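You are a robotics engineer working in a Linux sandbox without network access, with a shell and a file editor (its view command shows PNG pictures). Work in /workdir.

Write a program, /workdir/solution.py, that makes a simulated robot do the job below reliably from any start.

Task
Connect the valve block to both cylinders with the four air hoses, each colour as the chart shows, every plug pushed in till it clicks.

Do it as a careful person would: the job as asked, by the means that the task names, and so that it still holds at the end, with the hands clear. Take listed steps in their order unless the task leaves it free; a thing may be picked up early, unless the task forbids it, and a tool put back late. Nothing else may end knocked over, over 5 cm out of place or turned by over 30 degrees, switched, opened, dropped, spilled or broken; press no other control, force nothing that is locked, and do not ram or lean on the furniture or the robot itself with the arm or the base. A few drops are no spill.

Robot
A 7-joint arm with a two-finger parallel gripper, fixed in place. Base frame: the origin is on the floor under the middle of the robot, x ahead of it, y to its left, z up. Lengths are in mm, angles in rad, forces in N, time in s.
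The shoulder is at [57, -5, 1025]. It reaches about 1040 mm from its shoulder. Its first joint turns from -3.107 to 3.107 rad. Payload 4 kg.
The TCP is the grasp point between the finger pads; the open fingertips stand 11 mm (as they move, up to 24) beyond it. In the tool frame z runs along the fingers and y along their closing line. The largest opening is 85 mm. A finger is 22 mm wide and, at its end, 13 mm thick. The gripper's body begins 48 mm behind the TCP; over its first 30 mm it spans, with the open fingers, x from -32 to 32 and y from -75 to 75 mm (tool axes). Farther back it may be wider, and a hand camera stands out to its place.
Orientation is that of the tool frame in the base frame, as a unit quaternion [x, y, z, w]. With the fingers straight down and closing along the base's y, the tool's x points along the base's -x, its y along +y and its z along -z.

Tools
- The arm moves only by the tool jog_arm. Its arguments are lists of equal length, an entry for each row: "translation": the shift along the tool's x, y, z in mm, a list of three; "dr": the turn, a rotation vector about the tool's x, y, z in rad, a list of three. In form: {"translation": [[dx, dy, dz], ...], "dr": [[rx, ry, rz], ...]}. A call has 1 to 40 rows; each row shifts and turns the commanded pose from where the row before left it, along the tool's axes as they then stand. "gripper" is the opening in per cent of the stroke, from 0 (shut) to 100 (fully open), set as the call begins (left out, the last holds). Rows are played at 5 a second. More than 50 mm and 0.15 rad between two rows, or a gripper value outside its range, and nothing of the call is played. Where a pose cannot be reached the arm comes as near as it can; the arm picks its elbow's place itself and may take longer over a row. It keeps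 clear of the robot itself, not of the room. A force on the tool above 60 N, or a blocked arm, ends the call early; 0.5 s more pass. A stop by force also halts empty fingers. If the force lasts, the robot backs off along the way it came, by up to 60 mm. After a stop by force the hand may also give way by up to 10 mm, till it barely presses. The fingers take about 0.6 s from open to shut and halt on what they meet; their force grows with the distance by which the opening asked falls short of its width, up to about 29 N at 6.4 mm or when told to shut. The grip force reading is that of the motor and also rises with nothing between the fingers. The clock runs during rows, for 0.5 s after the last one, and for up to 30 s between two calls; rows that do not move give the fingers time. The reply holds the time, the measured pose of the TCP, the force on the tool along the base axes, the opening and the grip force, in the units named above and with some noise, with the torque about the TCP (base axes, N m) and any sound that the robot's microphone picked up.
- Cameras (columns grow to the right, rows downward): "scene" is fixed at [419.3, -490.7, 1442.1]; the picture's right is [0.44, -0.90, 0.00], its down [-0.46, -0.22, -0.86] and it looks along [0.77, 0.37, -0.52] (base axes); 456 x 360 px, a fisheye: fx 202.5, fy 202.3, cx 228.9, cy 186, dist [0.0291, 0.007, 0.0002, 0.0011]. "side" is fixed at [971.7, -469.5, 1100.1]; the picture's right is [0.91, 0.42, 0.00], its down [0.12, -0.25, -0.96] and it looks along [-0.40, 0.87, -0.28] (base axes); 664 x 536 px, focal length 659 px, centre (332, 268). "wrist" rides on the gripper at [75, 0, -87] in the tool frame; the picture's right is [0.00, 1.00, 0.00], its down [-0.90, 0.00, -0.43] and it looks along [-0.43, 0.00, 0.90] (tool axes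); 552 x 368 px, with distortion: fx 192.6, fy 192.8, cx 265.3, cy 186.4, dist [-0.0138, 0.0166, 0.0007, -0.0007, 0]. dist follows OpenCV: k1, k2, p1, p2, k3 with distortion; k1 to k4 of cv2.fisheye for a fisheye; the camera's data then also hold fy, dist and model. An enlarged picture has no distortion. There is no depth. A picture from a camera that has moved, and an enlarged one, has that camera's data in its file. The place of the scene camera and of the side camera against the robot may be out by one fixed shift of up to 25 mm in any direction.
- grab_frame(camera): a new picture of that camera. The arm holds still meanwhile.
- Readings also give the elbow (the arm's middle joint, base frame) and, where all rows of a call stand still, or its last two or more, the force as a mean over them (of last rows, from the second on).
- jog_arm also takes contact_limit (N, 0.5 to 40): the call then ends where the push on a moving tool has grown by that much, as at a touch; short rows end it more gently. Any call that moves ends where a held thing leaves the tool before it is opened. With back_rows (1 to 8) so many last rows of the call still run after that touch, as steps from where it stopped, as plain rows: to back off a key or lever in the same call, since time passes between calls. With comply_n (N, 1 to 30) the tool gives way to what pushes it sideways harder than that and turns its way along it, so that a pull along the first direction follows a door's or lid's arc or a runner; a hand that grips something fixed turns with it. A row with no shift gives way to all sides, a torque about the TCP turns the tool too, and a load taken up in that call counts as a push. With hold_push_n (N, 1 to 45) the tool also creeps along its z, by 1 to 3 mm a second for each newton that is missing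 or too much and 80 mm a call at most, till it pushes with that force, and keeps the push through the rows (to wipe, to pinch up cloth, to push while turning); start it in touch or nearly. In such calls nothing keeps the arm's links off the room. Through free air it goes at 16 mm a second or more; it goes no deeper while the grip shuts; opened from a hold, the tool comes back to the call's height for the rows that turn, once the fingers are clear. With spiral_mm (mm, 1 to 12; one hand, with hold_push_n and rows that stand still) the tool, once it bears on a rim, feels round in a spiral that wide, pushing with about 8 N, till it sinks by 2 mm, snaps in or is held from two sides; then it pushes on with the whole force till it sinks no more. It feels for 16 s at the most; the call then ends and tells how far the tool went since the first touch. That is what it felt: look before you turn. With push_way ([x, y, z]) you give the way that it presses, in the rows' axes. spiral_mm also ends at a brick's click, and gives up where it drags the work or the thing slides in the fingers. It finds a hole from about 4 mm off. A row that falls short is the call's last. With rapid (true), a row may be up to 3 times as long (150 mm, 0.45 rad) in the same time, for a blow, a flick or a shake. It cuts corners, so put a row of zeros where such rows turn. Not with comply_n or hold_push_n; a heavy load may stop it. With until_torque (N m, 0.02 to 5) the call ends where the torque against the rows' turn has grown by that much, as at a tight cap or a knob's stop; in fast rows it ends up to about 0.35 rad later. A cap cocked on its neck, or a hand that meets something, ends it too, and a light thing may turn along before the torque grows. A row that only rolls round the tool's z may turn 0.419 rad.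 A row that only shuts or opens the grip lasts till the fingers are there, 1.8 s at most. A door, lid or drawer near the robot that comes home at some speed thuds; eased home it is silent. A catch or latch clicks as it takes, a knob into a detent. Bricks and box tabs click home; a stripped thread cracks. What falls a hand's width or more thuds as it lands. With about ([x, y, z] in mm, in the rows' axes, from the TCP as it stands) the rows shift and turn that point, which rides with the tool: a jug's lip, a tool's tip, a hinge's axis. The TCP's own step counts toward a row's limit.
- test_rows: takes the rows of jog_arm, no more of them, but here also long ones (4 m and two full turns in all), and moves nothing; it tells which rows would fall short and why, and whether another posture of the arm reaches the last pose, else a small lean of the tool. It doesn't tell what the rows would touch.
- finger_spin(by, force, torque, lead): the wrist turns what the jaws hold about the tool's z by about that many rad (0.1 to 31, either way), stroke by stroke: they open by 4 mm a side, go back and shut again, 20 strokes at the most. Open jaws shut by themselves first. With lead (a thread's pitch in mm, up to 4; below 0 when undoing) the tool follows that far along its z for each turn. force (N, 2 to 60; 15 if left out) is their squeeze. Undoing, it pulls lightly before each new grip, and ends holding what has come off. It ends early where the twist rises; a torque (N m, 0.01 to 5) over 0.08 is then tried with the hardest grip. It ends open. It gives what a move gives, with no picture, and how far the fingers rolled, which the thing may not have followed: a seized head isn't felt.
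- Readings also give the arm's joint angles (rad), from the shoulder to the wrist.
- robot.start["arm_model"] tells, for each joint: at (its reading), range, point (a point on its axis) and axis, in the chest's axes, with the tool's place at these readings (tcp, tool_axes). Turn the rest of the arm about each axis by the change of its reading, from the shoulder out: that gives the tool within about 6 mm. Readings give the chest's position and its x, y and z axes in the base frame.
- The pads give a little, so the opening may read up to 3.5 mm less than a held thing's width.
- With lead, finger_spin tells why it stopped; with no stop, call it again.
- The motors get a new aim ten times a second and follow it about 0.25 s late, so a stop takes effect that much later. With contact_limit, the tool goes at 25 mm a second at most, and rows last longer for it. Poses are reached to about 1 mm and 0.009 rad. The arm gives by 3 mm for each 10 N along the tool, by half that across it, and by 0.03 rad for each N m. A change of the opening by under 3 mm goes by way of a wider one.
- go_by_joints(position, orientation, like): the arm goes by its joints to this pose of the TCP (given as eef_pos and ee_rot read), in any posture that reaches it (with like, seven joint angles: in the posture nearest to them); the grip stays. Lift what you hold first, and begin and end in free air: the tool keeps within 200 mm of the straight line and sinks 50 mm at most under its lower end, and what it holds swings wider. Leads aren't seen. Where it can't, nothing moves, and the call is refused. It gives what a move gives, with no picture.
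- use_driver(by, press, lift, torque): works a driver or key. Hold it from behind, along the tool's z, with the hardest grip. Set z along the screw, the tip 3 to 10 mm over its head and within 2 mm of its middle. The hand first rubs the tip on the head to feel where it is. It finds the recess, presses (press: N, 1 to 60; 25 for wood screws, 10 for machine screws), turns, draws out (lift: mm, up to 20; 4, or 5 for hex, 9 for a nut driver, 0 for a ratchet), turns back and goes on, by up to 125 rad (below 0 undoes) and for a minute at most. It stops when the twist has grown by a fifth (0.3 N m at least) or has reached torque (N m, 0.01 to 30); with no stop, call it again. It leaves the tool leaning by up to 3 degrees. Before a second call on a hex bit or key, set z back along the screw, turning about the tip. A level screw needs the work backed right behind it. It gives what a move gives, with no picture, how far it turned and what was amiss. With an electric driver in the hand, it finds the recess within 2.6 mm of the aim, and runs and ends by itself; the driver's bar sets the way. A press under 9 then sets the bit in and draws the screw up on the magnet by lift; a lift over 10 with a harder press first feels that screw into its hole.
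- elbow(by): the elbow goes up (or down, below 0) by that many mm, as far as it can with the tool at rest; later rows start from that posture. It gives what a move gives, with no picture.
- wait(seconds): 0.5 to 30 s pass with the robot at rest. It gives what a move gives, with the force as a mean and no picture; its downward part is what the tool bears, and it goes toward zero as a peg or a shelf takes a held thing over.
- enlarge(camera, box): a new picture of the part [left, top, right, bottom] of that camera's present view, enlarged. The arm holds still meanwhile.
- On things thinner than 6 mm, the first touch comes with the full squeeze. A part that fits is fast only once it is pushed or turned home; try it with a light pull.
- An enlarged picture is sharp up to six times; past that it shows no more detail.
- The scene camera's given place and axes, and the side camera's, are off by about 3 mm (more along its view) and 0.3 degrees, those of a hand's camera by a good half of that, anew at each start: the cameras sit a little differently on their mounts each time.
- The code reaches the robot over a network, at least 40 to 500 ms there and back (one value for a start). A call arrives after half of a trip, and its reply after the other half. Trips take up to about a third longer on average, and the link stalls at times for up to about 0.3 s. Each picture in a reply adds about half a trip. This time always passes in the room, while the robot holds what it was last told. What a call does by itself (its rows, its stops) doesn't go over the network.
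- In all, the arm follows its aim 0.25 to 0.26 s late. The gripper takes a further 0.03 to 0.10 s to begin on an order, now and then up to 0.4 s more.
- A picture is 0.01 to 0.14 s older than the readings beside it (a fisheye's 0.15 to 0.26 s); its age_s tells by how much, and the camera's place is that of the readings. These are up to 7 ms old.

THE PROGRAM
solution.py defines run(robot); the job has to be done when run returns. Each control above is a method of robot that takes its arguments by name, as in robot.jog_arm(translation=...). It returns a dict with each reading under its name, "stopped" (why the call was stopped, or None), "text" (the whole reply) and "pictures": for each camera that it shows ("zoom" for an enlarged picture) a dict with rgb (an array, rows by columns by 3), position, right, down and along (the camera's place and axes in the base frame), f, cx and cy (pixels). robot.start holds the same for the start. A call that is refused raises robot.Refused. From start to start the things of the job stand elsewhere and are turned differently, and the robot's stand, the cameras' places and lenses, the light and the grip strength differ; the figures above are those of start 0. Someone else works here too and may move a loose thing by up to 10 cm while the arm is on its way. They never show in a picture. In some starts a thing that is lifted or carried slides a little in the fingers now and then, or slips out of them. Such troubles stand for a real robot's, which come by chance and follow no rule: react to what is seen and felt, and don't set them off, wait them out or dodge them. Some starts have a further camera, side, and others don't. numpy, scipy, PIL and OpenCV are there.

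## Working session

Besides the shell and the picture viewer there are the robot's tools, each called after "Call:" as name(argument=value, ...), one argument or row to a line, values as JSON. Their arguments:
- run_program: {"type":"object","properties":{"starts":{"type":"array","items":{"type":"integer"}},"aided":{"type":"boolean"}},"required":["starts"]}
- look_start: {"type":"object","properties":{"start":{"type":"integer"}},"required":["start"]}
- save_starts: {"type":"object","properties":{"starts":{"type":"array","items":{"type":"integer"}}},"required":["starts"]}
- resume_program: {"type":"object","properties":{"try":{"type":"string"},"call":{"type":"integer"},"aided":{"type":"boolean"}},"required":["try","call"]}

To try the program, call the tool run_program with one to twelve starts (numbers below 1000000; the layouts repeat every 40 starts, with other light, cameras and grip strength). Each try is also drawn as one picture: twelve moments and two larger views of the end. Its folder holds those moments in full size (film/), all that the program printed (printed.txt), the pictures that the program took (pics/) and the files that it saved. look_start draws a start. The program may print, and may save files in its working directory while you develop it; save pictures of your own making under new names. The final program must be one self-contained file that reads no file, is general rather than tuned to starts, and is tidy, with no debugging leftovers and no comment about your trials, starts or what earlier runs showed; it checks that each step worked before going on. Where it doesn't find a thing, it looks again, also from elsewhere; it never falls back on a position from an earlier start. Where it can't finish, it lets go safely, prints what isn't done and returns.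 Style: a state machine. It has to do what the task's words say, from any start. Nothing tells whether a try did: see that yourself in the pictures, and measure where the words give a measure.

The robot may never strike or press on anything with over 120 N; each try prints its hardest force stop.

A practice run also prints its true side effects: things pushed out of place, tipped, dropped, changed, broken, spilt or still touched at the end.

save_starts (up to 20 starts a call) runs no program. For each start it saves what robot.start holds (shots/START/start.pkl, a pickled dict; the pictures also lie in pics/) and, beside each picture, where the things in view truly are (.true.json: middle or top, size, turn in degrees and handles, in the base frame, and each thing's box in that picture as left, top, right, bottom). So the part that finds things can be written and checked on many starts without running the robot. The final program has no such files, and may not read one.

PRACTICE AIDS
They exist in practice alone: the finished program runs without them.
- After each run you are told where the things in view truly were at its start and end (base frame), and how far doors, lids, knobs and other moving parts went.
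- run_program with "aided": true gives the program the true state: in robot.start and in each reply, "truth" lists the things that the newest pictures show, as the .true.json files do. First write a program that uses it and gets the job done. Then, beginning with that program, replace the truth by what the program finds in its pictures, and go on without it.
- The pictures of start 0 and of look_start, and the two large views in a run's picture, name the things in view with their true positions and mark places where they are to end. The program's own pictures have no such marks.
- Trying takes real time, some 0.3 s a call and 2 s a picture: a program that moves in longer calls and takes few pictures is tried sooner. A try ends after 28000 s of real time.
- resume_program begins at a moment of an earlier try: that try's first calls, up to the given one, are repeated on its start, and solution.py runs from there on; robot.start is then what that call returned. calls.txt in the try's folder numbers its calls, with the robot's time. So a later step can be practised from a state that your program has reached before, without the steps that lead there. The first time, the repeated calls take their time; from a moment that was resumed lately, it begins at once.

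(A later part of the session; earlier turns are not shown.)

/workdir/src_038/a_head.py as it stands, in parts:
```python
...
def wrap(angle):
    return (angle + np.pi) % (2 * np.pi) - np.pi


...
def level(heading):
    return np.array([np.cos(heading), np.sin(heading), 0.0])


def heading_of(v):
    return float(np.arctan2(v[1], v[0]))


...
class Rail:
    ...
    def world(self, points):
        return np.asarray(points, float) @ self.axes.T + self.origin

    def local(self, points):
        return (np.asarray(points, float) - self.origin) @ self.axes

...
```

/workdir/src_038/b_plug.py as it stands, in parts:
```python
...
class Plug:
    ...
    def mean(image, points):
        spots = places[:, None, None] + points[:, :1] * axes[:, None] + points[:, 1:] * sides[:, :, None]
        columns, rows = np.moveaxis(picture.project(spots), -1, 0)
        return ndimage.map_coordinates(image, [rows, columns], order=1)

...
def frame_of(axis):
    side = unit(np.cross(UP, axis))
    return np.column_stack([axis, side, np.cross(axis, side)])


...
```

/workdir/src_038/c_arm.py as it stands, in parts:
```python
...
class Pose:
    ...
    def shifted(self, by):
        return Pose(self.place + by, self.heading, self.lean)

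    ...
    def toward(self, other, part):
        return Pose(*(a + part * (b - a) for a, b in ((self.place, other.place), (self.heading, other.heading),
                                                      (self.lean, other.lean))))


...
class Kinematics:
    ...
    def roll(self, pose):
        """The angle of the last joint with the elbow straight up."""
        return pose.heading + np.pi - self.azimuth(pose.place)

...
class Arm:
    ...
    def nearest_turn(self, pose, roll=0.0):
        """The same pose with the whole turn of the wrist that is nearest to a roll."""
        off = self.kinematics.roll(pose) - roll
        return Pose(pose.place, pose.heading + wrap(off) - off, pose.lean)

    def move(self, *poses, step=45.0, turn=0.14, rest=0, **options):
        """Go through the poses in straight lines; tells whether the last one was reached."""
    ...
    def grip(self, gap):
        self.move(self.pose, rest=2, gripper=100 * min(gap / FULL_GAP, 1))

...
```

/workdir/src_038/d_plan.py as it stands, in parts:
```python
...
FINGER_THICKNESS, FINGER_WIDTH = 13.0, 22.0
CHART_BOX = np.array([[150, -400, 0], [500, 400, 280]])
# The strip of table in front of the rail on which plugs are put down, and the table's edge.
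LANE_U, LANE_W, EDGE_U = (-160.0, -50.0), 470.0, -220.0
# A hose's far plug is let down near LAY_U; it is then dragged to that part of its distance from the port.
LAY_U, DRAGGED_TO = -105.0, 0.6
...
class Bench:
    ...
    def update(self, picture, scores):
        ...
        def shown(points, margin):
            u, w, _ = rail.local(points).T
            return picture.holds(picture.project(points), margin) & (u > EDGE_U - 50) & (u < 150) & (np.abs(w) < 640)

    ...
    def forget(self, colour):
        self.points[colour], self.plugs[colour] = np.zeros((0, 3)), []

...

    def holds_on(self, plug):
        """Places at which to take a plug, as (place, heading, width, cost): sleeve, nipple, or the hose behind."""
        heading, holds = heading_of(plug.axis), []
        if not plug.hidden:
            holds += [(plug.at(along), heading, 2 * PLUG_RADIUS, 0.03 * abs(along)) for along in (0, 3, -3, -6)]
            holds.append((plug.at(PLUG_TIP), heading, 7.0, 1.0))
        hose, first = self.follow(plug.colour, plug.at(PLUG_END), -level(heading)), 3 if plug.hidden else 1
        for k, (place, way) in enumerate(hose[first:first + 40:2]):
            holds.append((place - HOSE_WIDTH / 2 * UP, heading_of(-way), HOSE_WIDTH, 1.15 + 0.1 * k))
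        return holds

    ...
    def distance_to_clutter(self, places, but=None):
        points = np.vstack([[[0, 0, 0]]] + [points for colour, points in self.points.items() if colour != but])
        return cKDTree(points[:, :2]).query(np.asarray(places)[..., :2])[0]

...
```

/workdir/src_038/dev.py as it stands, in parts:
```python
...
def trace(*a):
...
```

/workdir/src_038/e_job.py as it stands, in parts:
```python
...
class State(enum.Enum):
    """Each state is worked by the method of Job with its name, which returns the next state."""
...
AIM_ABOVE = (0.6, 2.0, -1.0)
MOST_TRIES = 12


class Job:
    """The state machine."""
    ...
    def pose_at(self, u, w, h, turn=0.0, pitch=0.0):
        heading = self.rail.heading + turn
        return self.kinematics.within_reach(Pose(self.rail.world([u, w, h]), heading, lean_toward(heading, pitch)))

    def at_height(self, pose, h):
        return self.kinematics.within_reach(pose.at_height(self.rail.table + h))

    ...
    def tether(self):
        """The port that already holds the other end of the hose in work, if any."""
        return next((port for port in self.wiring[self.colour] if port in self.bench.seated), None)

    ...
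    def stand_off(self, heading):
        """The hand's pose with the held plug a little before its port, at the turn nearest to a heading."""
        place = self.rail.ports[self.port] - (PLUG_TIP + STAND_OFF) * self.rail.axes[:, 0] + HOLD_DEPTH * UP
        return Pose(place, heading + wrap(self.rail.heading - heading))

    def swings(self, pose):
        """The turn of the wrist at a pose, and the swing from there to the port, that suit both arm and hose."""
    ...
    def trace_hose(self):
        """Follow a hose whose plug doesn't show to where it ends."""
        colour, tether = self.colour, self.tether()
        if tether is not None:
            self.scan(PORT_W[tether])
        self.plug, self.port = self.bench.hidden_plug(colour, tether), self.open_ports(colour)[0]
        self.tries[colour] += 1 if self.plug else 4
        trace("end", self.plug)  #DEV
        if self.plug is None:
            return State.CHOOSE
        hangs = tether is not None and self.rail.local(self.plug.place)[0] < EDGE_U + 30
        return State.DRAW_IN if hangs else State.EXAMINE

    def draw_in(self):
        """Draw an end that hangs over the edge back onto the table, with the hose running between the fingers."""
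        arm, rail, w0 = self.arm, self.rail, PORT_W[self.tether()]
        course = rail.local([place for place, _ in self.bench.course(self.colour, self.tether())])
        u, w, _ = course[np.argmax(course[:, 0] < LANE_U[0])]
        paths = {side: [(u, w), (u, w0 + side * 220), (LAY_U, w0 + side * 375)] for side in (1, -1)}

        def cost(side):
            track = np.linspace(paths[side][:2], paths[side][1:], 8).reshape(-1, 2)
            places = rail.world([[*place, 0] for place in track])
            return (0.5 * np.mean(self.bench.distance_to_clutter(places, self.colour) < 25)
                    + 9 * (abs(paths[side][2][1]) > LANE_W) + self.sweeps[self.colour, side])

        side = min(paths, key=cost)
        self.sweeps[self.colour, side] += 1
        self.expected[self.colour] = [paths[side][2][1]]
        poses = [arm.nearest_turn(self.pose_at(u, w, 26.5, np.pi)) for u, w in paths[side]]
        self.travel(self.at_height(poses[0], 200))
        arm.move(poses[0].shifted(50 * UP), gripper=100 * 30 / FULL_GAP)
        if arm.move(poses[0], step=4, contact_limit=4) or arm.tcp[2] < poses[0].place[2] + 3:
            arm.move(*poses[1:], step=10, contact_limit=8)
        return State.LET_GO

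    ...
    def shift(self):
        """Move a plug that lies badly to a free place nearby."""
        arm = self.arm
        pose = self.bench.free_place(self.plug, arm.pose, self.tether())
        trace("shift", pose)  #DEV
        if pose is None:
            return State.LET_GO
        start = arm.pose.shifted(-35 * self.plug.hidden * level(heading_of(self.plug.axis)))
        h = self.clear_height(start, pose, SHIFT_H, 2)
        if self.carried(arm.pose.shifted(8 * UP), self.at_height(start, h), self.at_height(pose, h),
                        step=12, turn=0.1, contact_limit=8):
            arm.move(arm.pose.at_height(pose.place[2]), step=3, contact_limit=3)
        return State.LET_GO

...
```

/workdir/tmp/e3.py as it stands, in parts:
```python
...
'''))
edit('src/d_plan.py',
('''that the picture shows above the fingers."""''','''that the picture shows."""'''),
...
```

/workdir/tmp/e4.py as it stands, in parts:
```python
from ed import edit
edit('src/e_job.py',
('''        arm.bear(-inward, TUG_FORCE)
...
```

View /workdir/tmp/a.png

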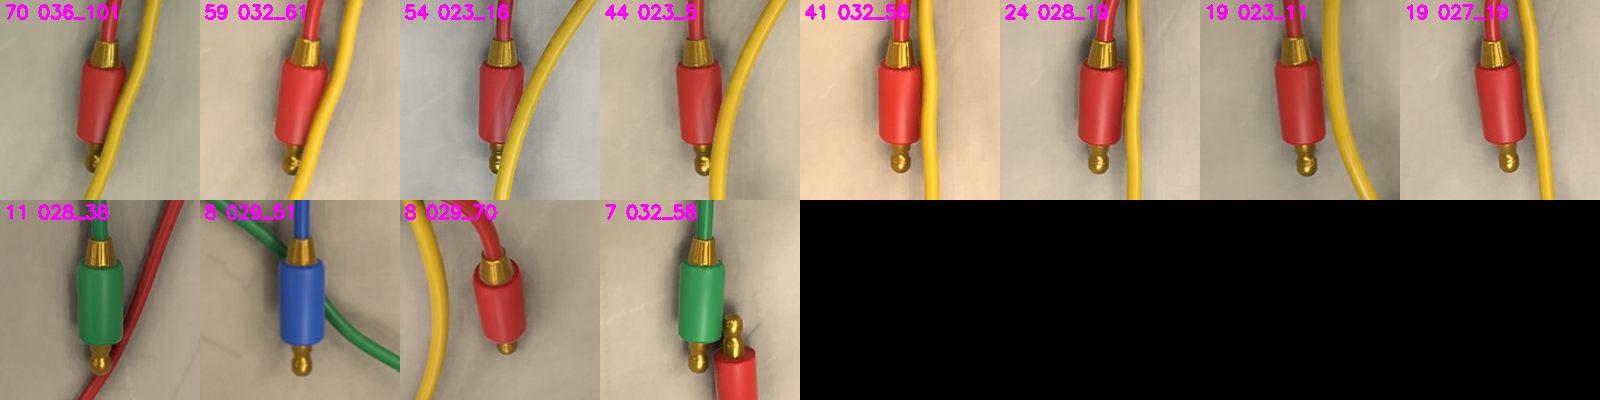

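```bash
cd /workdir && python3 ls.py 036_start101 032_start61 023_start16 023_start5 032_start56 028_start19 023_start11 027_start19 | cut -c1-260; for r in 032_start61 032_start56 028_start19; do grep -n "== SHIFT red" -A4 runs/$r/log.txt | cut -c1-200; done
```

```text
# 036_start101 t 682 11 tries
   t48 y4 [-13.0 335.2 8.5] h175 s-2 m0.10 g18/4 c1.99 l0.02 !SHIFT P([4.4 389.6 24.2] -184 l0.02)
   t199 r1 [-65.9 -219.9 6.1] h-177 s1 m0.10 g29/15 c0.70 !SHIFT P([-105.1 -220.4 24.1] -357 l0.00) !stop
   t318 r2 [-129.4 23.4 7.5] h-28 s-1 m0.43 g24/15 c2.70 l0.08 .touch !SHIFT P([-150.9 2.5 27.4] -28 l0.07)
# 032_start61 t 668 11 tries
   t46 y4 [-9.3 340.6 10.3] h174 s-4 m0.12 g18/4 c2.08 l0.02 !SHIFT P([6.9 395.9 23.7] -184 l0.02)
   t190 r1 [-67.3 -214.4 5.9] h-178 s1 m0.10 g29/15 c0.70 !SHIFT P([-106.3 -214.9 25.0] -358 l0.00)
   t297 r2 [-133.2 26.5 6.3] h-29 s-1 m0.39 g24/15 c2.70 l0.08 .touch !SHIFT P([-156.2 5.0 30.9] -29 l0.08) !stop
# 023_start16 t 716 12 tries
   t103 y4 [-32.4 -9.4 7.7] h-50 s-0 m0.10 g18/4 c1.95 !SHIFT P([-132.0 32.1 23.8] -40 l0.00)
   t256 r2 [-77.9 -21.1 7.1] h-1 s1 m0.40 g14/4 c2.14 .touch !SHIFT P([-143.7 -40.1 24.3] -39 l0.00)
   t417 g6 [31.6 -269.1 9.7] h-22 s-1 m0.10 g18/4 c2.25 !SHIFT P([-101.3 -296.4 22.6] -369 l0.00) !stop
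   t591 b7 [-19.2 -223.3 7.2] h-37 s-0 m0.15 g14/4 c2.25 !SHIFT P([-152.2 -176.8 25.6] -33 l0.00)
# 023_start5 t 706 11 tries
   t231 r2 [-80.9 -19.4 6.4] h-12 s1 m0.37 g14/4 c2.25 .touch !SHIFT P([-168.5 2.9 25.5] -58 l0.00)
   t392 g6 [14.4 -267.7 9.4] h-23 s-1 m0.12 g18/4 c2.25 .touch !SHIFT P([-94.1 -289.0 25.4] -376 l0.00)
   t568 b7 [-38.8 -248.6 8.3] h-46 s-0 m0.11 g18/4 c1.85 .touch !SHIFT P([-111.0 -218.2 25.4] -45 l0.00)
   t606 b7 [-80.1 -248.5 8.8] h-53 s-0 m0.10 g29/15 c0.00 l0.09 C !MISS 0.10 [-0.8 -0.3 -0.2] False held [0.8 -0.3 17.3] [-99.3 -0.4 11.7] 0.29 ok12.5
# 032_start56 t 749 12 tries
   t260 r2 [-108.6 7.1 7.5] h-38 s0 m0.00 g18/4 c2.65 .touch !SHIFT P([-203.2 196.4 24.5] -62 l0.00)
   t306 r2 [-142.5 21.0 8.2] h-37 s-3 m0.13 g24/15 c2.70 l0.05 !SHIFT P([-144.0 -21.0 26.5] -37 l0.05)
   t343 r2 [-144.1 9.1 4.7] h-53 s0 m0.00 g14/4 c2.35 .touch !SHIFT P([-184.7 89.2 24.6] -89 l0.00) !stop
   t390 r2 [-141.0 -15.9 8.3] h-37 s-1 m0.09 g18/7 c1.66 .touch !SHIFT P([-116.4 -57.6 24.2] -37 l0.00)
# 028_start19 t 618 9 tries
   t233 r2 [-141.0 15.7 7.4] h-40 s-4 m0.11 g15/4 c2.24 l0.06 .touch !SHIFT P([-157.7 31.8 25.5] -105 l0.06) !stop
# 023_start11 t 753 13 tries
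   t37 y0 [-14.9 260.9 8.9] h174 s-2 m0.12 g29/15 c1.23 !SHIFT P([-79.0 261.1 24.5] -6 l0.00) !stop
   t274 r2 [-68.0 -29.9 7.0] h-24 s0 m0.10 g24/15 c2.70 l0.10 .touch
   t305 r2 [-72.7 -25.2 7.4] h-24 s0 m0.10 g14/4 c2.04 .touch !SHIFT P([-143.3 -17.3 25.4] -38 l0.00)
   t461 g6 [11.5 -265.9 8.9] h-24 s-1 m0.16 g18/4 c2.15 .touch !SHIFT P([-85.7 -294.1 25.1] -379 l0.00)
   t630 b7 [-11.6 -229.9 7.6] h-39 s-3 m0.40 g14/4 c2.23 .touch !SHIFT P([-135.9 -220.6 25.2] -3 l0.00)
# 027_start19 t 953 14 tries
   t171 r1 [-45.0 -267.0 6.4] h179 s0 m0.09 g29/15 c0.00 l0.10 H !PUT_DOWN held [-2.7 -2.3 18.4] [-98.5 0.0 -17.3] 0.17
   t332 r2 [-138.4 12.0 7.4] h-39 s-3 m0.11 g15/4 c2.25 l0.06 !SHIFT P([-175.4 48.7 24.5] -104 l0.06) !stop
   t425 g5 [-176.7 -409.7 6.9] h146 s1 m0.09 g29/15 c0.00 l0.12 H ok13.9 !MISS doubtful held [-1.9 -2.3 16.3] [-99.8 0.6 6.6] 0.18
   t491 I 0:-3 1:-2 2:-5 4:-5 5:-8 !REGRASP ok13.6 !MISS doubtful held [-1.9 -2.3 16.3] [-99.8 0.6 6.6] 0.18
   t542 I 0:-4 1:-2 2:-5 4:-5 5:-5 !REGRASP ok13.3
   t600 g6 [-83.2 -296.7 7.5] h-50 s-0 m0.09 g29/15 c0.00 l0.10 C ok12.6 !MISS -20.38 [0.2 0.1 -0.2] held [-0.7 -2.2 16.3] [-99.3 -0.0 11.6] 0.18 ok13.0
   t681 b3 [-66.3 305.7 7.0] h-149 s-0 m0.13 g29/15 c0.00 l0.10 H ok14.1 !MISS doubtful held [-2.0 -2.4 17.9] [-99.5 0.6 10.1] 0.30
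   t756 I 0:-4 1:-2 2:-5 3:-8 !REGRASP ok13.4 !MISS doubtful held [-2.0 -2.4 17.9] [-99.5 0.6 10.1] 0.30
   t812 I 0:-4 1:-2 2:-5 3:-5 !REGRASP ok13.2
210:== SHIFT red 1
211-shift P([-106.3 -214.9 25.0] -358 l0.00)
212-  228 move P([-106.3 -214.9 53.0] -358 l0.00) {'contact_limit': 8} err[0.8 -0.3 0.3] F[-0.3 -0.3 0.5] gap 14.9 q3 0.7 q7 -2.19 
213-  230 move P([-106.3 -214.9 25.0] -358 l0.00) {'contact_limit': 3} err[-0.1 0.4 0.6] F[-0.7 1.1 0.4] gap 14.9 q3 0.6 q7 -2.17 
214-== LET_GO red 1
--
289:== SHIFT red 2
290-shift P([-156.2 5.0 30.9] -29 l0.08)
291-  332 move P([-156.2 5.0 53.0] -29 l0.08) {'contact_limit': 8} err[0.8 -0.3 -0.7] F[0.3 -0.8 0.1] gap 14.6 q3 -0.5 q7 2.09 
292-  335 move P([-156.2 5.0 30.9] -29 l0.08) {'contact_limit': 3} err[-0.2 -0.0 -0.2] F[0.1 0.1 0.6] gap 14.6 q3 -0.5 q7 2.06 stopped in row 8: the force on the tool changed by as much as was asked; 
293-== LET_GO red 2
240:== SHIFT red 2
241-shift P([-203.2 196.4 24.5] -62 l0.00)
242-  301 move P([-203.2 196.4 53.0] -62 l0.00) {'contact_limit': 8} err[0.4 1.7 -0.9] F[0.3 1.1 -0.1] gap 4.2 q3 -0.4 q7 1.09 
243-  304 move P([-203.2 196.4 24.5] -62 l0.00) {'contact_limit': 3} err[0.2 -0.2 -0.5] F[-0.1 0.4 -0.3] gap 4.2 q3 -0.4 q7 1.06 
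244-== LET_GO red 2
--
269:== SHIFT red 2
270-shift P([-144.0 -21.0 26.5] -37 l0.05)
271-  340 move P([-144.0 -21.0 53.0] -37 l0.05) {'contact_limit': 8} err[1.0 -1.9 -0.3] F[-1.0 0.6 0.6] gap 4.2 q3 -0.5 q7 1.94 
272-== LET_GO red 2
273-  342 move P([-144.0 -21.0 53.0] -37 l0.05) {'gripper': 18.823529411764707} err[0.8 -1.9 -0.5] F[-0.1 0.7 -0.0] gap 16.2 q3 -0.5 q7 1.94 
--
307:== SHIFT red 2
308-shift P([-184.7 89.2 24.6] -89 l0.00)
309-  384 move P([-184.7 89.2 53.0] -89 l0.00) {'contact_limit': 8} err[-0.9 -0.2 -1.1] F[0.0 0.0 1.0] gap 4.5 q3 -0.3 q7 0.94 
310-  387 move P([-184.7 89.2 24.6] -89 l0.00) {'contact_limit': 3} err[-0.0 0.3 3.9] F[-0.5 1.3 0.1] gap 4.5 q3 -0.3 q7 0.91 stopped in row 10: the force on the tool changed by as much as was asked; 
311-== LET_GO red 2
--
336:== SHIFT red 2
337-shift P([-116.4 -57.6 24.2] -37 l0.00)
338-  420 move P([-116.4 -57.6 53.0] -37 l0.00) {'contact_limit': 8} err[1.0 0.8 -0.6] F[0.1 0.2 -0.4] gap 7.1 q3 -0.5 q7 2.13 
339-  423 move P([-116.4 -57.6 24.2] -37 l0.00) {'contact_limit': 3} err[0.5 0.5 0.2] F[-0.6 0.1 0.2] gap 7.1 q3 -0.5 q7 2.09 
340-== LET_GO red 2
211:== SHIFT red 2
212-shift P([-157.7 31.8 25.5] -105 l0.06)
213-  270 move P([-157.7 31.8 53.5] -105 l0.06) {'contact_limit': 8} err[-1.3 0.1 -0.3] F[0.5 -0.2 -0.8] gap 3.8 q3 -0.2 q7 1.41 
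214-  273 move P([-157.7 31.8 25.5] -105 l0.06) {'contact_limit': 3} err[0.5 0.1 3.4] F[0.4 -0.4 2.0] gap 3.8 q3 -0.1 q7 1.37 stopped in row 10: the force on the tool changed by as much as was asked; 
215-== LET_GO red 2
```

```bash
cd /workdir && python3 - <<'EOF'
def sub(f,a,b):
    s=open(f).read(); assert s.count(a)==1,(f,a,s.count(a)); open(f,'w').write(s.replace(a,b))
P,J='src/d_plan.py','src/e_job.py'
sub(P,'''# The strip of table in front of the rail on which plugs are put down, and the table's edge.
LANE_U, LANE_W, EDGE_U = (-160.0, -50.0), 470.0, -220.0
''','''# The strip of table in front of the rail on which plugs are put down, and the table's edge.
LANE_U, LANE_W, EDGE_U = (-160.0, -50.0), 470.0, -238.0
''')
sub(P,"(u > EDGE_U - 50)","(u > EDGE_U - 32)")
sub(P,'''    def holds_on(self, plug):
        """Places at which to take a plug, as (place, heading, width, cost): sleeve, nipple, or the hose behind."""
        heading, holds = heading_of(plug.axis), []
        if not plug.hidden:
            holds += [(plug.at(along), heading, 2 * PLUG_RADIUS, 0.03 * abs(along)) for along in (0, 3, -3, -6)]
            holds.append((plug.at(PLUG_TIP), heading, 7.0, 1.0))
''','''    def overlaid(self, plug):
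        """Whether another hose lies on a plug's sleeve, so that the fingers would take both."""
        points = np.vstack([points for colour, points in self.points.items() if colour != plug.colour])
        along, across, _ = ((points - plug.place) @ frame_of(level(heading_of(plug.axis)))).T
        return np.sum((along > 1) & (along < SLEEVE_FRONT - 3) & (np.abs(across) < PLUG_RADIUS + 2)) > 15

    def holds_on(self, plug):
        """Places at which to take a plug, as (place, heading, width, cost): sleeve, nipple, or the hose behind."""
        heading, holds = heading_of(plug.axis), []
        if not plug.hidden:
            cost = 2.0 * self.overlaid(plug)
            holds += [(plug.at(along), heading, 2 * PLUG_RADIUS, cost + 0.03 * abs(along)) for along in (0, 3, -3, -6)]
            holds.append((plug.at(PLUG_TIP), heading, 7.0, cost + 1.0))
''')
sub(J,"< EDGE_U + 30","< EDGE_U + 48")
sub(J,'''        """Draw an end that hangs over the edge back onto the table, with the hose running between the fingers."""
        arm, rail, w0 = self.arm, self.rail, PORT_W[self.tether()]
        course = rail.local([place for place, _ in self.bench.course(self.colour, self.tether())])
        u, w, _ = course[np.argmax(course[:, 0] < LANE_U[0])]
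        paths = {side: [(u, w), (u, w0 + side * 220), (LAY_U, w0 + side * 375)] for side in (1, -1)}

        def cost(side):
            track = np.linspace(paths[side][:2], paths[side][1:], 8).reshape(-1, 2)
            places = rail.world([[*place, 0] for place in track])
            return (0.5 * np.mean(self.bench.distance_to_clutter(places, self.colour) < 25)
                    + 9 * (abs(paths[side][2][1]) > LANE_W) + self.sweeps[self.colour, side])
''','''        """Draw an end that hangs over the edge back onto the table, with the hose running between the fingers.

        The fingers first keep to the edge, outside the loops of the connected hoses, so as not to hook one.
        """
        arm, rail, w0 = self.arm, self.rail, PORT_W[self.tether()]
        course = rail.local([place for place, _ in self.bench.course(self.colour, self.tether())])
        u = EDGE_U + FINGER_WIDTH / 2 + 3
        w = next((place for place in course if place[0] < u + 4), course[-1])[1]
        paths = {side: [(u, w), (u, w0 + side * max(200, side * (w - w0))), (LAY_U, w0 + side * 375)]
                 for side in (1, -1)}

        def cost(side):
            track = np.linspace(paths[side][:2], paths[side][1:], 12).reshape(-1, 2)
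            places = rail.world([[*place, 0] for place in track])
            return (3 * np.mean(self.bench.distance_to_clutter(places, self.colour) < 25) - side * (w - w0) / 400
                    + 9 * (abs(paths[side][2][1]) > LANE_W) + self.sweeps[self.colour, side])
''')
sub(J,"arm.move(*poses[1:], step=10, contact_limit=8)","arm.move(*poses[1:], step=CREEP, contact_limit=5)")
sub(J,"step=12, turn=0.1, contact_limit=8):","step=CREEP, turn=0.1, contact_limit=6):")
sub(J,'''MOST_TRIES = 12
''','''# The step among hoses: a stop comes late, and a connected hose that is caught must not be drawn tight by then.
CREEP = 2.0
MOST_TRIES = 12
''')
EOF
cat > hook_edge.py <<'EOF'

import random
_carry=Job.carry
def carry(job):
    done=job.__dict__.setdefault('hung',set())
    if job.colour in done: return _carry(job)
    done.add(job.colour)
    arm=job.arm; st=arm.pose; w0=PORT_W[job.tether()]
    random.seed(int(arm.reply['t']*10))
    w=w0+random.uniform(-130,130)
    goal=job.stand_off(st.heading+job.swings(st)[1])
    turn=wrap(np.pi/2*np.sign(job.rail.local(st.place)[1]-w0+1e-3))
    p=arm.nearest_turn(job.pose_at(-275,w,60,turn), job.kinematics.roll(st))
    trace("HANG",job.colour,w-w0)
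    arm.move(st.shifted(30*UP),job.at_height(st.toward(p,0.1),110),job.at_height(p,110),p,job.at_height(p,10),step=15,contact_limit=7)
    arm.grip(40); arm.move(job.at_height(arm.pose,130)); job.bench.forget(job.colour); job.expected[job.colour]=[w]
    return State.CHOOSE
Job.carry=carry
EOF
./build.sh hook_edge.py
```

```text
(no output)
```

Call:
run_program(
  starts=[10,28,15,21,17,5],
)

```text
start 10: the program ran to its end; ended at 1177 s after 499 calls; force stops 0; side effects: none; picture: runs/040_start10/film.png
truly, at the start (base frame, mm): red air hose middle [621.0, 154.0, 743.0]; red plug middle [506.0, 111.0, 747.0], turned -15.0 degrees; red plug middle [555.0, 98.0, 747.0], turned -15.0 degrees; blue air hose middle [171.0, 747.0, 743.0]; blue plug middle [89.0, 646.0, 747.0], turned -28.0 degrees; blue plug middle [134.0, 622.0, 748.0], turned -28.0 degrees; yellow air hose middle [113.0, 579.0, 743.0]; yellow plug middle [54.0, 464.0, 747.0], turned -16.0 degrees; yellow plug middle [102.0, 450.0, 747.0], turned -16.0 degrees; green air hose middle [824.0, 124.0, 743.0]; green plug middle [740.0, 24.0, 747.0], turned -29.0 degrees; green plug middle [784.0, 0.0, 747.0], turned -29.0 degrees
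truly, at the end (base frame, mm): red air hose middle [239.0, 379.0, 761.0]; red plug middle [382.0, 381.0, 780.0], turned 134.0 degrees; red plug middle [316.0, 447.0, 780.0], turned 135.0 degrees; blue air hose middle [421.0, 182.0, 764.0]; blue plug middle [585.0, 178.0, 780.0], turned 135.0 degrees; blue plug middle [415.0, 348.0, 780.0], turned 137.0 degrees; yellow air hose middle [286.0, 320.0, 758.0]; yellow plug middle [447.0, 316.0, 780.0], turned 134.0 degrees; yellow plug middle [277.0, 486.0, 780.0], turned 136.0 degrees; green air hose middle [441.0, 149.0, 760.0]; green plug middle [546.0, 218.0, 780.0], turned 135.0 degrees; green plug middle [480.0, 283.0, 780.0], turned 136.0 degrees
All four hoses are connected as the chart shows.
[4, 4, 5, 5]

start 28: the program ran to its end; ended at 1356 s after 552 calls; force stops 0; side effects: none; picture: runs/040_start28/film.png
truly, at the start (base frame, mm): red air hose middle [507.0, -339.0, 743.0]; red plug middle [426.0, -253.0, 747.0], turned -73.0 degrees; red plug middle [441.0, -300.0, 747.0], turned -73.0 degrees; blue air hose middle [585.0, 274.0, 743.0]; blue plug middle [496.0, 370.0, 747.0], turned -126.0 degrees; blue plug middle [467.0, 330.0, 747.0], turned -126.0 degrees; yellow air hose middle [514.0, 90.0, 800.0]; yellow plug middle [449.0, 175.0, 747.0], turned -114.0 degrees; yellow plug middle [428.0, 129.0, 747.0], turned -114.0 degrees; green air hose middle [625.0, -513.0, 743.0]; green plug middle [498.0, -481.0, 747.0], turned -93.0 degrees; green plug middle [496.0, -531.0, 747.0], turned -93.0 degrees
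truly, at the end (base frame, mm): red air hose middle [444.0, 86.0, 768.0]; red plug middle [490.0, 92.0, 780.0], turned 90.0 degrees; red plug middle [490.0, -1.0, 780.0], turned 88.0 degrees; blue air hose middle [377.0, -162.0, 762.0]; blue plug middle [489.0, -288.0, 780.0], turned 89.0 degrees; blue plug middle [490.0, -47.0, 780.0], turned 90.0 degrees; yellow air hose middle [424.0, 42.0, 781.0]; yellow plug middle [489.0, -93.0, 780.0], turned 89.0 degrees; yellow plug middle [490.0, 148.0, 780.0], turned 91.0 degrees; green air hose middle [364.0, -186.0, 763.0]; green plug middle [490.0, -232.0, 780.0], turned 90.0 degrees; green plug middle [489.0, -139.0, 780.0], turned 91.0 degrees; hose chart middle [783.0, -202.0, 873.0], turned -93.0 degrees
All four hoses are connected as the chart shows.
[5, 6, 5, 4]

start 15: the program ran to its end; ended at 1472 s after 620 calls; force stops 0; side effects: none; picture: runs/040_start15/film.png
truly, at the start (base frame, mm): red air hose middle [452.0, -282.0, 743.0]; red plug middle [331.0, -226.0, 747.0], turned -91.0 degrees; red plug middle [330.0, -276.0, 747.0], turned -91.0 degrees; blue air hose middle [494.0, 422.0, 743.0]; blue plug middle [364.0, 432.0, 747.0], turned -83.0 degrees; blue plug middle [370.0, 382.0, 747.0], turned -83.0 degrees; yellow air hose middle [529.0, 273.0, 744.0]; yellow plug middle [471.0, 218.0, 747.0], turned -96.0 degrees; yellow plug middle [465.0, 169.0, 747.0], turned -97.0 degrees; green air hose middle [556.0, -452.0, 743.0]; green plug middle [436.0, -402.0, 747.0], turned -102.0 degrees; green plug middle [426.0, -451.0, 747.0], turned -102.0 degrees; hose chart middle [708.0, -6.0, 873.0], turned -97.0 degrees
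truly, at the end (base frame, mm): red air hose middle [369.0, 122.0, 760.0]; red plug middle [489.0, 49.0, 780.0], turned 89.0 degrees; red plug middle [490.0, 142.0, 780.0], turned 90.0 degrees; blue air hose middle [377.0, -118.0, 762.0]; blue plug middle [490.0, -238.0, 780.0], turned 90.0 degrees; blue plug middle [489.0, 2.0, 780.0], turned 91.0 degrees; yellow air hose middle [466.0, 55.0, 768.0]; yellow plug middle [489.0, -44.0, 780.0], turned 91.0 degrees; yellow plug middle [490.0, 198.0, 780.0], turned 91.0 degrees; green air hose middle [370.0, -165.0, 759.0]; green plug middle [490.0, -183.0, 780.0], turned 91.0 degrees; green plug middle [489.0, -90.0, 780.0], turned 91.0 degrees; hose chart middle [708.0, -6.0, 873.0], turned -97.0 degrees
All four hoses are connected as the chart shows.
[6, 6, 4, 5]

start 21: the program ran to its end; ended at 1569 s after 727 calls; force stops 0; side effects: none; picture: runs/040_start21/film.png
truly, at the start (base frame, mm): red air hose middle [699.0, 228.0, 743.0]; red plug middle [574.0, 238.0, 747.0], turned -42.0 degrees; red plug middle [611.0, 204.0, 747.0], turned -42.0 degrees; blue air hose middle [225.0, 594.0, 743.0]; blue plug middle [115.0, 524.0, 747.0], turned -46.0 degrees; blue plug middle [150.0, 488.0, 747.0], turned -46.0 degrees; yellow air hose middle [370.0, 697.0, 744.0]; yellow plug middle [256.0, 635.0, 748.0], turned -50.0 degrees; yellow plug middle [287.0, 597.0, 747.0], turned -51.0 degrees; green air hose middle [882.0, 140.0, 743.0]; green plug middle [768.0, 76.0, 747.0], turned -50.0 degrees; green plug middle [801.0, 38.0, 747.0], turned -50.0 degrees
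truly, at the end (base frame, mm): red air hose middle [315.0, 437.0, 765.0]; red plug middle [453.0, 452.0, 780.0], turned 135.0 degrees; red plug middle [387.0, 517.0, 780.0], turned 135.0 degrees; blue air hose middle [491.0, 253.0, 766.0]; blue plug middle [656.0, 249.0, 780.0], turned 135.0 degrees; blue plug middle [485.0, 419.0, 780.0], turned 136.0 degrees; yellow air hose middle [352.0, 395.0, 758.0]; yellow plug middle [517.0, 386.0, 780.0], turned 135.0 degrees; yellow plug middle [348.0, 557.0, 780.0], turned 135.0 degrees; green air hose middle [490.0, 257.0, 764.0]; green plug middle [550.0, 354.0, 780.0], turned 136.0 degrees; green plug middle [616.0, 289.0, 780.0], turned 135.0 degrees; hose chart middle [665.0, 633.0, 873.0], turned -51.0 degrees
All four hoses are connected as the chart shows.
[8, 7, 7, 6]

start 17: the program ran to its end; ended at 1533 s after 577 calls; force stops 0; side effects: none; picture: runs/040_start17/film.png
truly, at the start (base frame, mm): red air hose middle [531.0, -363.0, 743.0]; red plug middle [443.0, -263.0, 747.0], turned -113.0 degrees; red plug middle [423.0, -309.0, 747.0], turned -113.0 degrees; blue air hose middle [558.0, 345.0, 743.0]; blue plug middle [453.0, 422.0, 747.0], turned -115.0 degrees; blue plug middle [432.0, 377.0, 747.0], turned -115.0 degrees; yellow air hose middle [604.0, 211.0, 743.0]; yellow plug middle [500.0, 289.0, 747.0], turned -116.0 degrees; yellow plug middle [478.0, 244.0, 747.0], turned -116.0 degrees; green air hose middle [574.0, -500.0, 743.0]; green plug middle [444.0, -487.0, 747.0], turned -85.0 degrees; green plug middle [449.0, -537.0, 747.0], turned -85.0 degrees; hose chart middle [783.0, -170.0, 873.0], turned -107.0 degrees
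truly, at the end (base frame, mm): red air hose middle [369.0, 63.0, 761.0]; red plug middle [490.0, -1.0, 780.0], turned 90.0 degrees; red plug middle [489.0, 92.0, 780.0], turned 91.0 degrees; blue air hose middle [376.0, -171.0, 764.0]; blue plug middle [490.0, -288.0, 780.0], turned 90.0 degrees; blue plug middle [489.0, -48.0, 780.0], turned 91.0 degrees; yellow air hose middle [378.0, 31.0, 759.0]; yellow plug middle [489.0, -93.0, 780.0], turned 90.0 degrees; yellow plug middle [490.0, 148.0, 780.0], turned 90.0 degrees; green air hose middle [366.0, -201.0, 759.0]; green plug middle [490.0, -232.0, 780.0], turned 90.0 degrees; green plug middle [489.0, -139.0, 780.0], turned 90.0 degrees; hose chart middle [783.0, -170.0, 873.0], turned -107.0 degrees
All four hoses are connected as the chart shows.
[6, 5, 4, 6]

start 5: the program ran to its end; ended at 1163 s after 498 calls; force stops 0; side effects: none; picture: runs/040_start5/film.png
truly, at the start (base frame, mm): red air hose middle [570.0, 177.0, 743.0]; red plug middle [445.0, 132.0, 747.0], turned -35.0 degrees; red plug middle [486.0, 103.0, 747.0], turned -35.0 degrees; blue air hose middle [72.0, 717.0, 743.0]; blue plug middle [-32.0, 638.0, 747.0], turned -42.0 degrees; blue plug middle [5.0, 605.0, 747.0], turned -42.0 degrees; yellow air hose middle [183.0, 633.0, 743.0]; yellow plug middle [75.0, 560.0, 747.0], turned -45.0 degrees; yellow plug middle [111.0, 525.0, 747.0], turned -45.0 degrees; green air hose middle [718.0, 112.0, 743.0]; green plug middle [603.0, 50.0, 747.0], turned -51.0 degrees; green plug middle [634.0, 11.0, 747.0], turned -51.0 degrees
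truly, at the end (base frame, mm): red air hose middle [247.0, 391.0, 766.0]; red plug middle [347.0, 416.0, 780.0], turned 135.0 degrees; red plug middle [281.0, 482.0, 780.0], turned 135.0 degrees; blue air hose middle [406.0, 237.0, 766.0]; blue plug middle [550.0, 214.0, 780.0], turned 135.0 degrees; blue plug middle [379.0, 384.0, 780.0], turned 134.0 degrees; yellow air hose middle [245.0, 360.0, 760.0]; yellow plug middle [412.0, 351.0, 780.0], turned 135.0 degrees; yellow plug middle [242.0, 522.0, 780.0], turned 135.0 degrees; green air hose middle [391.0, 195.0, 759.0]; green plug middle [510.0, 253.0, 780.0], turned 135.0 degrees; green plug middle [444.0, 318.0, 780.0], turned 136.0 degrees; hose chart middle [671.0, 515.0, 873.0], turned -55.0 degrees
All four hoses are connected as the chart shows.
[4, 4, 4, 6]
```

```bash
cd /workdir && cat > dr.py <<'EOF'
import sys,glob,re
for r in sorted(glob.glob('runs/%s_*'%sys.argv[1])):
    print('#',r); st=None; last=None
    for l in open(r+'/log.txt'):
        l=l.rstrip()
        if l.startswith('== '):
            if st=='DRAW_IN': print('    DRAW from',first,'->',last)
            st=l.split()[1]; first=None
            if st=='EXAMINE': who=l[11:]
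            if st in('SHIFT','PUT_DOWN','REGRASP','TUG','BACK_OUT'): print('     ',st)
        elif l.startswith('HANG'): print(' ',l); 
        elif l.startswith('end'): print('   ',l)
        elif l.startswith('fit'): print('      fit',who,re.findall(r'\((.*?)\)',l)[1])
        elif l.startswith('  ') and st=='DRAW_IN':
            m=re.search(r'P\((\[.*?\])',l).group(1)
            if "'contact_limit': 4" in l and first is None: first=m+(' STOP' if 'stopped' in l else '')
            last=m+' '+re.search(r'err\[.*?\] F\[.*?\]',l).group(0)+(' STOP' if 'stopped' in l else '')+(' REACH' if 'out of reach' in l else '')
EOF
python3 dr.py 040 | cut -c1-170
```

```text
# runs/040_start10
      fit yellow 0 [-153.8 319.1 8.9] h-151 s-1 m0.11
      fit yellow 4 [-92.0 -13.4 7.7] h-52 s0 m0.12
  HANG yellow -64.50
    end yellow([-230.8 228.9 4.0] h180 s0 m0.00)
    DRAW from [-224.0 231.2 26.5] -> [-119.6 -135.5 26.5] err[-45.7 5.1 0.8] F[-1.6 2.0 -0.1] STOP
      fit yellow 4 [-197.1 -128.7 7.5] h-106 s-1 m0.11
      fit red 2 [-108.1 -207.1 5.4] h-150 s1 m0.11
      fit red 1 [-193.7 349.6 6.3] h148 s1 m0.11
  HANG red 53.60
    end red([-237.1 72.2 4.0] h-180 s0 m0.00)
    DRAW from [-224.0 70.7 26.5] -> [-105.0 444.0 26.5] err[-7.1 3.2 0.0] F[-0.2 -0.9 0.0]
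      fit red 1 [-110.7 418.7 6.2] h117 s1 m0.11
      fit green 5 [10.3 -483.4 5.9] h-164 s1 m0.09
      PUT_DOWN
      fit green 5 [-76.7 -68.5 7.9] h7 s-7 m0.11
      fit green 6 [-93.2 -278.8 6.2] h-48 s0 m0.11
  HANG green -84.75
    end green([-229.0 -63.3 4.0] h-175 s0 m0.00)
    DRAW from [-224.0 -60.7 26.5] -> [-117.3 -425.8 26.5] err[-43.6 6.1 -1.8] F[-0.0 4.4 0.7] STOP
      fit green 6 [-211.9 -421.1 5.8] h-118 s1 m0.10
      fit blue 3 [-54.8 381.7 6.1] h171 s1 m0.12
      fit blue 7 [-100.4 -229.3 9.5] h-57 s-4 m0.13
  HANG blue -102.42
    end blue([-234.5 34.2 4.0] h-174 s0 m0.00)
    DRAW from [-224.0 37.0 26.5] -> [-224.0 197.0 26.5] err[16.4 -14.2 1.1] F[1.7 -1.6 -0.1] STOP
    end blue([-233.2 97.5 4.0] h172 s0 m0.00)
    DRAW from [-224.0 98.3 26.5] -> [-109.5 -345.4 26.5] err[-60.5 8.2 -3.0] F[-0.1 3.4 1.9] STOP
      fit blue 7 [-158.3 -333.7 6.7] h-97 s-0 m0.12
# runs/040_start15
      fit yellow 0 [-32.4 239.0 11.0] h-7 s-7 m0.21
      BACK_OUT
      BACK_OUT
      BACK_OUT
      PUT_DOWN
      fit yellow 4 [-57.0 206.2 7.7] h134 s-1 m0.09
      fit yellow 0 [-123.6 78.0 8.7] h-2 s-1 m0.09
  HANG yellow -123.30
    end yellow([-230.0 -71.0 4.4] h164 s0 m0.00)
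    DRAW from [-224.0 -74.7 26.5] -> [-140.9 299.2 26.5] err[-10.0 -14.3 5.2] F[0.2 -3.8 0.9] STOP
    end yellow([-234.6 -0.4 4.4] h161 s0 m0.00)
    DRAW from [-224.0 -6.3 26.5] -> [-121.8 -373.2 26.5] err[-27.1 42.5 -0.8] F[1.0 4.4 0.8] STOP
      fit yellow 0 [-185.6 -377.0 7.6] h179 s-0 m0.09
      fit red 2 [-136.9 -224.3 6.9] h173 s1 m0.09
      fit red 1 [-92.4 320.2 7.3] h69 s0 m0.09
  HANG red 10.74
    end red([-232.4 40.1 4.4] h-177 s0 m0.00)
    DRAW from [-224.0 38.3 26.5] -> [-224.0 -41.4 26.5] err[1.3 14.1 1.0] F[0.6 1.1 1.4] STOP
    end red([-228.8 -5.7 4.4] h-164 s0 m0.00)
    DRAW from [-224.0 -5.8 26.5] -> [-224.0 -85.3 26.5] err[1.1 26.3 0.3] F[0.9 0.2 0.4] STOP
    end red([-228.5 -2.8 4.4] h-163 s0 m0.00)
    DRAW from [-224.0 -4.6 26.5] -> [-108.4 439.0 26.5] err[-37.7 -50.3 1.6] F[0.4 -0.7 0.0] STOP
      fit red 1 [-171.1 417.6 7.5] h110 s0 m0.09
      fit green 5 [-66.2 -435.0 5.4] h168 s1 m0.08
      fit green 6 [-82.2 -295.2 8.1] h-49 s0 m0.08
  HANG green -61.47
    end green([-232.6 -50.2 4.4] h-173 s0 m0.00)
    DRAW from [-224.0 -47.2 26.5] -> [-124.1 -415.9 26.5] err[-19.7 27.5 -3.4] F[-0.6 4.2 2.2] STOP
      fit green 6 [-157.0 -437.6 5.1] h-97 s1 m0.09
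      fit blue 3 [-110.7 382.3 7.6] h-169 s-0 m0.09
      fit blue 7 [-132.1 -192.1 10.6] h-60 s-9 m0.10
  HANG blue 115.35
    end blue([-230.6 56.4 4.4] h180 s0 m0.00)
    DRAW from [-224.0 58.9 26.5] -> [-224.0 138.0 26.5] err[1.8 -37.6 -0.7] F[0.6 -0.7 1.2] STOP
    end blue([-229.6 84.5 4.4] h173 s0 m0.00)
    DRAW from [-224.0 86.4 26.5] -> [-105.0 -352.0 26.5] err[-40.1 56.0 1.5] F[-1.6 6.0 0.2] STOP
      fit blue 7 [-177.3 -331.5 7.0] h-108 s-0 m0.10
# runs/040_start17
      fit yellow 4 [7.0 356.5 7.1] h154 s-0 m0.11
      fit yellow 0 [-102.3 200.0 8.3] h54 s-0 m0.10
  HANG yellow -83.04
    end yellow([-230.6 -93.1 4.1] h-174 s0 m0.00)
    DRAW from [-224.0 -94.4 26.5] -> [-224.0 -173.5 26.5] err[0.9 12.9 1.5] F[1.3 1.9 0.5] STOP
    end yellow([-228.0 -91.3 4.1] h-170 s0 m0.00)
    DRAW from [-224.0 -92.7 26.5] -> [-224.0 147.0 26.5] err[1.4 -52.7 -2.2] F[0.7 -1.2 0.3] STOP
    end yellow([-233.6 14.4 4.1] h151 s0 m0.00)
    DRAW from [-224.0 8.8 26.5] -> [-139.8 300.8 26.5] err[-8.9 -4.0 -0.2] F[-1.1 -3.6 0.4] STOP
      fit yellow 0 [-191.7 332.8 7.5] h105 s-1 m0.14
      fit red 1 [-70.2 -240.6 7.0] h157 s1 m0.10
      fit red 2 [-148.1 7.9 7.9] h-49 s-1 m0.10
  HANG red 5.82
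    end red([-228.2 205.7 4.1] h-178 s0 m0.00)
    DRAW from [-224.0 208.7 26.5] -> [-224.0 49.5 26.5] err[3.3 46.4 -0.6] F[-0.2 -0.1 -0.8] REACH
    end red([-234.1 126.0 4.1] h-150 s0 m0.00)
    DRAW from [-224.0 133.7 26.5] -> [-140.9 -160.2 26.5] err[-6.7 4.3 -0.4] F[-2.2 3.5 0.5] STOP
      fit red 2 [-191.9 -176.7 7.1] h-86 s-0 m0.10
      fit green 5 [-45.5 -465.6 5.6] h-175 s1 m0.09
      fit green 6 [-95.1 -311.4 6.1] h-54 s0 m0.10
  HANG green -94.06
    end green([-226.7 -60.9 4.1] h-171 s0 m0.00)
    DRAW from [-224.0 -58.2 26.5] -> [-118.5 -424.2 26.5] err[-25.6 36.2 -1.4] F[0.8 4.3 -0.4] STOP
      fit green 6 [-200.5 -429.1 6.3] h-117 s0 m0.09
      fit blue 3 [-60.4 444.4 8.0] h154 s-1 m0.12
      fit blue 7 [-71.6 -233.5 9.3] h-48 s-4 m0.11
  HANG blue -105.55
    end blue([-230.8 17.6 4.1] h-167 s0 m0.00)
    DRAW from [-224.0 21.7 26.5] -> [-224.0 -137.3 26.5] err[1.1 65.3 -1.9] F[0.5 1.2 -0.3] STOP
    end blue([-231.7 -28.2 4.1] h-146 s0 m0.00)
    DRAW from [-224.0 -19.1 26.5] -> [-224.0 219.0 26.5] err[0.3 -68.6 4.6] F[0.6 -1.8 1.4] STOP
    end blue([-230.0 92.2 4.1] h167 s0 m0.00)
    DRAW from [-224.0 91.4 26.5] -> [-106.1 -350.3 26.5] err[-41.1 54.3 2.8] F[-1.4 3.8 1.1] STOP
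      fit blue 7 [-185.5 -330.9 6.9] h-101 s-0 m0.11
# runs/040_start21
      fit yellow 4 [-12.0 337.5 8.5] h174 s-3 m0.11
      SHIFT
      fit yellow 4 [-53.6 398.9 8.3] h175 s-1 m0.11
      fit yellow 0 [-128.0 156.7 7.9] h53 s-1 m0.10
  HANG yellow 6.68
    end yellow([-230.1 -63.1 4.0] h178 s0 m0.00)
    DRAW from [-224.0 -66.1 26.5] -> [-224.0 -145.5 26.5] err[-6.0 7.7 2.9] F[1.8 0.7 -0.1] STOP
    end yellow([-230.7 -94.1 4.0] h-172 s0 m0.00)
    DRAW from [-224.0 -94.6 26.5] -> [-224.0 145.0 26.5] err[12.7 -14.9 -1.4] F[0.6 -2.1 0.5] STOP
    end yellow([-235.8 11.3 4.0] h147 s0 m0.00)
    DRAW from [-224.0 2.5 26.5] -> [-216.1 -234.6 26.5] err[-22.4 15.9 0.2] F[2.1 2.3 0.5] STOP
    end yellow([-229.6 -69.3 4.0] h-177 s0 m0.00)
    DRAW from [-224.0 -71.1 26.5] -> [-139.8 300.8 26.5] err[-3.3 -11.1 -1.8] F[-3.0 -1.7 -0.4] STOP
      fit yellow 0 [-211.3 320.3 8.9] h108 s-3 m0.22
      fit red 1 [-66.9 -217.2 5.9] h-177 s1 m0.10
      SHIFT
      fit red 1 [-107.5 -216.5 5.7] h-177 s1 m0.10
      fit red 2 [-124.2 21.6 8.5] h-23 s14 m0.46
      SHIFT
      fit red 2 [-125.7 21.8 5.9] h-15 s0 m0.34
      SHIFT
      fit red 2 [-148.0 -1.4 7.4] h-19 s0 m0.10
  HANG red 73.13
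    end red([-237.0 285.3 4.0] h-151 s0 m0.00)
    DRAW from [-224.0 294.3 26.5] -> [-142.0 -158.5 26.5] err[-5.7 -2.0 0.8] F[-0.4 5.0 0.5] STOP
      fit red 2 [-93.4 -144.8 7.1] h-30 s0 m0.10
      fit green 5 [-46.9 -420.1 4.8] h175 s1 m0.09
      fit green 6 [-74.2 -181.2 6.6] h-60 s1 m0.09
  HANG green 19.01
    end green([-141.8 45.5 4.0] h90 s0 m0.00)
      fit green 6 [-141.8 45.5 4.0] h90 s0 m0.00
      SHIFT
    end green([-230.2 -87.9 4.0] h175 s0 m0.00)
    DRAW from [-224.0 -91.8 26.5] -> [-224.0 -171.4 26.5] err[-8.4 5.3 1.3] F[1.6 1.1 0.7] STOP
    end green([-230.0 -135.4 4.0] h-169 s0 m0.00)
    DRAW from [-224.0 -135.7 26.5] -> [-224.0 -215.3 26.5] err[-24.2 24.2 0.9] F[1.7 2.3 0.8] STOP
    end green([-229.7 -138.3 4.0] h-166 s0 m0.00)
    DRAW from [-224.0 -138.5 26.5] -> [-106.1 304.3 26.5] err[8.1 -62.0 -3.2] F[-1.7 -3.0 0.7] STOP
      fit green 6 [-206.6 280.2 8.3] h155 s-1 m0.09
      fit blue 3 [-183.7 339.6 8.3] h171 s-1 m0.13
      SHIFT
      fit blue 3 [-151.6 312.2 7.3] h178 s0 m0.12
      fit blue 7 [-116.4 -203.8 8.3] h-57 s-0 m0.11
  HANG blue -65.68
    end blue([-233.5 35.3 4.0] h-172 s0 m0.00)
    DRAW from [-224.0 39.3 26.5] -> [-224.0 199.0 26.5] err[44.6 -35.4 3.7] F[3.7 -2.8 1.4] STOP
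    end blue([-231.2 99.3 4.0] h169 s0 m0.00)
    DRAW from [-224.0 99.6 26.5] -> [-110.6 -343.7 26.5] err[-58.3 7.4 -3.7] F[-1.8 2.9 0.5] STOP
      fit blue 7 [-183.6 -329.6 6.9] h-100 s-0 m0.11
# runs/040_start28
      fit blue 7 [2.5 436.3 7.6] h144 s-0 m0.12
      fit blue 3 [-105.9 6.7 7.7] h53 s0 m0.10
  HANG blue -9.35
    end blue([-229.1 -256.8 4.7] h-173 s0 m0.00)
    DRAW from [-224.0 -258.9 26.5] -> [-135.3 112.4 26.5] err[-11.2 -8.3 -2.7] F[-2.0 -4.0 0.3] STOP
      fit blue 3 [-212.9 125.0 8.4] h109 s-0 m0.10
      SHIFT
      fit blue 3 [-150.3 105.8 8.4] h94 s0 m0.11
      fit yellow 4 [-44.4 242.5 7.9] h156 s-0 m0.10
      SHIFT
      fit yellow 4 [-76.7 254.4 8.6] h162 s14 m0.10
      SHIFT
      fit yellow 4 [-67.5 288.2 7.8] h158 s10 m0.11
      fit yellow 0 [-137.4 195.4 10.1] h98 s-1 m0.10
  HANG yellow -8.77
    end yellow([-228.8 -37.8 4.7] h-154 s0 m0.00)
    DRAW from [-224.0 -33.0 26.5] -> [-107.2 -394.7 26.5] err[-40.8 54.3 -3.2] F[-1.2 4.7 0.9] STOP
      fit yellow 0 [-226.6 -322.4 9.8] h-165 s3 m0.10
      fit red 2 [-53.3 -227.8 5.3] h-163 s1 m0.26
      SHIFT
      fit red 2 [-91.7 -250.4 6.7] h-155 s1 m0.10
      fit red 1 [-198.7 197.9 7.4] h-100 s-0 m0.10
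  HANG red 69.21
    end red([-237.0 114.0 4.7] h-146 s0 m0.00)
    DRAW from [-224.0 123.2 26.5] -> [-105.0 444.0 26.5] err[-1.0 5.4 -0.1] F[-0.2 0.4 -0.9]
      fit red 1 [-104.8 453.5 13.2] h80 s-19 m0.13
      fit green 5 [2.5 -460.9 6.0] h177 s1 m0.09
      fit green 6 [-127.3 -310.0 7.1] h-84 s-0 m0.09
  HANG green -120.42
    end green([-228.7 -65.9 4.7] h-178 s0 m0.00)
    DRAW from [-224.0 -63.5 26.5] -> [-115.1 -429.1 26.5] err[-28.1 40.7 -2.4] F[-0.3 4.5 -0.2] STOP
      fit green 6 [-197.7 -423.2 6.3] h-114 s1 m0.09
# runs/040_start5
      fit yellow 4 [-92.0 362.3 8.4] h180 s-1 m0.10
      fit yellow 0 [-96.9 202.1 8.2] h53 s-0 m0.09
  HANG yellow 43.81
    end yellow([-229.5 -51.4 4.1] h171 s0 m0.00)
    DRAW from [-224.0 -55.6 26.5] -> [-130.8 314.0 26.5] err[1.0 -28.2 -0.9] F[-2.5 -2.4 0.8] STOP
      fit yellow 0 [-156.7 331.2 8.2] h97 s0 m0.10
      fit red 2 [-134.5 -200.6 6.8] h-170 s1 m0.09
      fit red 1 [-145.2 344.1 8.3] h101 s1 m0.10
  HANG red 113.90
    end red([-228.5 85.3 4.1] h180 s0 m0.00)
    DRAW from [-224.0 83.1 26.5] -> [-120.7 -282.9 26.5] err[-41.1 4.6 0.3] F[0.0 6.1 0.5] STOP
      fit red 1 [-120.0 -293.1 8.4] h-75 s-0 m0.10
      fit green 5 [-86.4 -422.0 6.6] h174 s1 m0.09
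      fit green 6 [-100.6 -305.0 7.6] h-55 s0 m0.09
  HANG green -25.23
    end green([-229.7 -63.8 4.1] h-173 s0 m0.00)
    DRAW from [-224.0 -61.2 26.5] -> [-116.2 -427.5 26.5] err[-44.5 7.9 -1.1] F[0.1 4.5 0.6] STOP
      fit green 6 [-205.7 -424.0 6.6] h-121 s0 m0.09
      fit blue 3 [-110.7 443.9 7.4] h-177 s0 m0.11
      fit blue 7 [-131.9 -200.6 11.0] h-63 s-9 m0.11
  HANG blue 41.46
    end blue([-233.4 43.5 4.1] h-177 s0 m0.00)
    DRAW from [-224.0 45.3 26.5] -> [-224.0 205.0 26.5] err[21.3 -18.4 0.9] F[1.8 -1.1 -0.4] STOP
    end blue([-228.7 92.0 4.1] h170 s0 m0.00)
    DRAW from [-224.0 93.9 26.5] -> [-224.0 -65.5 26.5] err[-17.2 18.4 -1.5] F[-0.5 0.4 0.1] STOP
    end blue([-232.5 -26.4 4.1] h-146 s0 m0.00)
    DRAW from [-224.0 -16.9 26.5] -> [-134.2 355.1 26.5] err[2.7 -19.1 -1.6] F[0.2 -4.7 1.5] STOP
      fit blue 7 [-225.2 347.2 9.1] h148 s-3 m0.10
```

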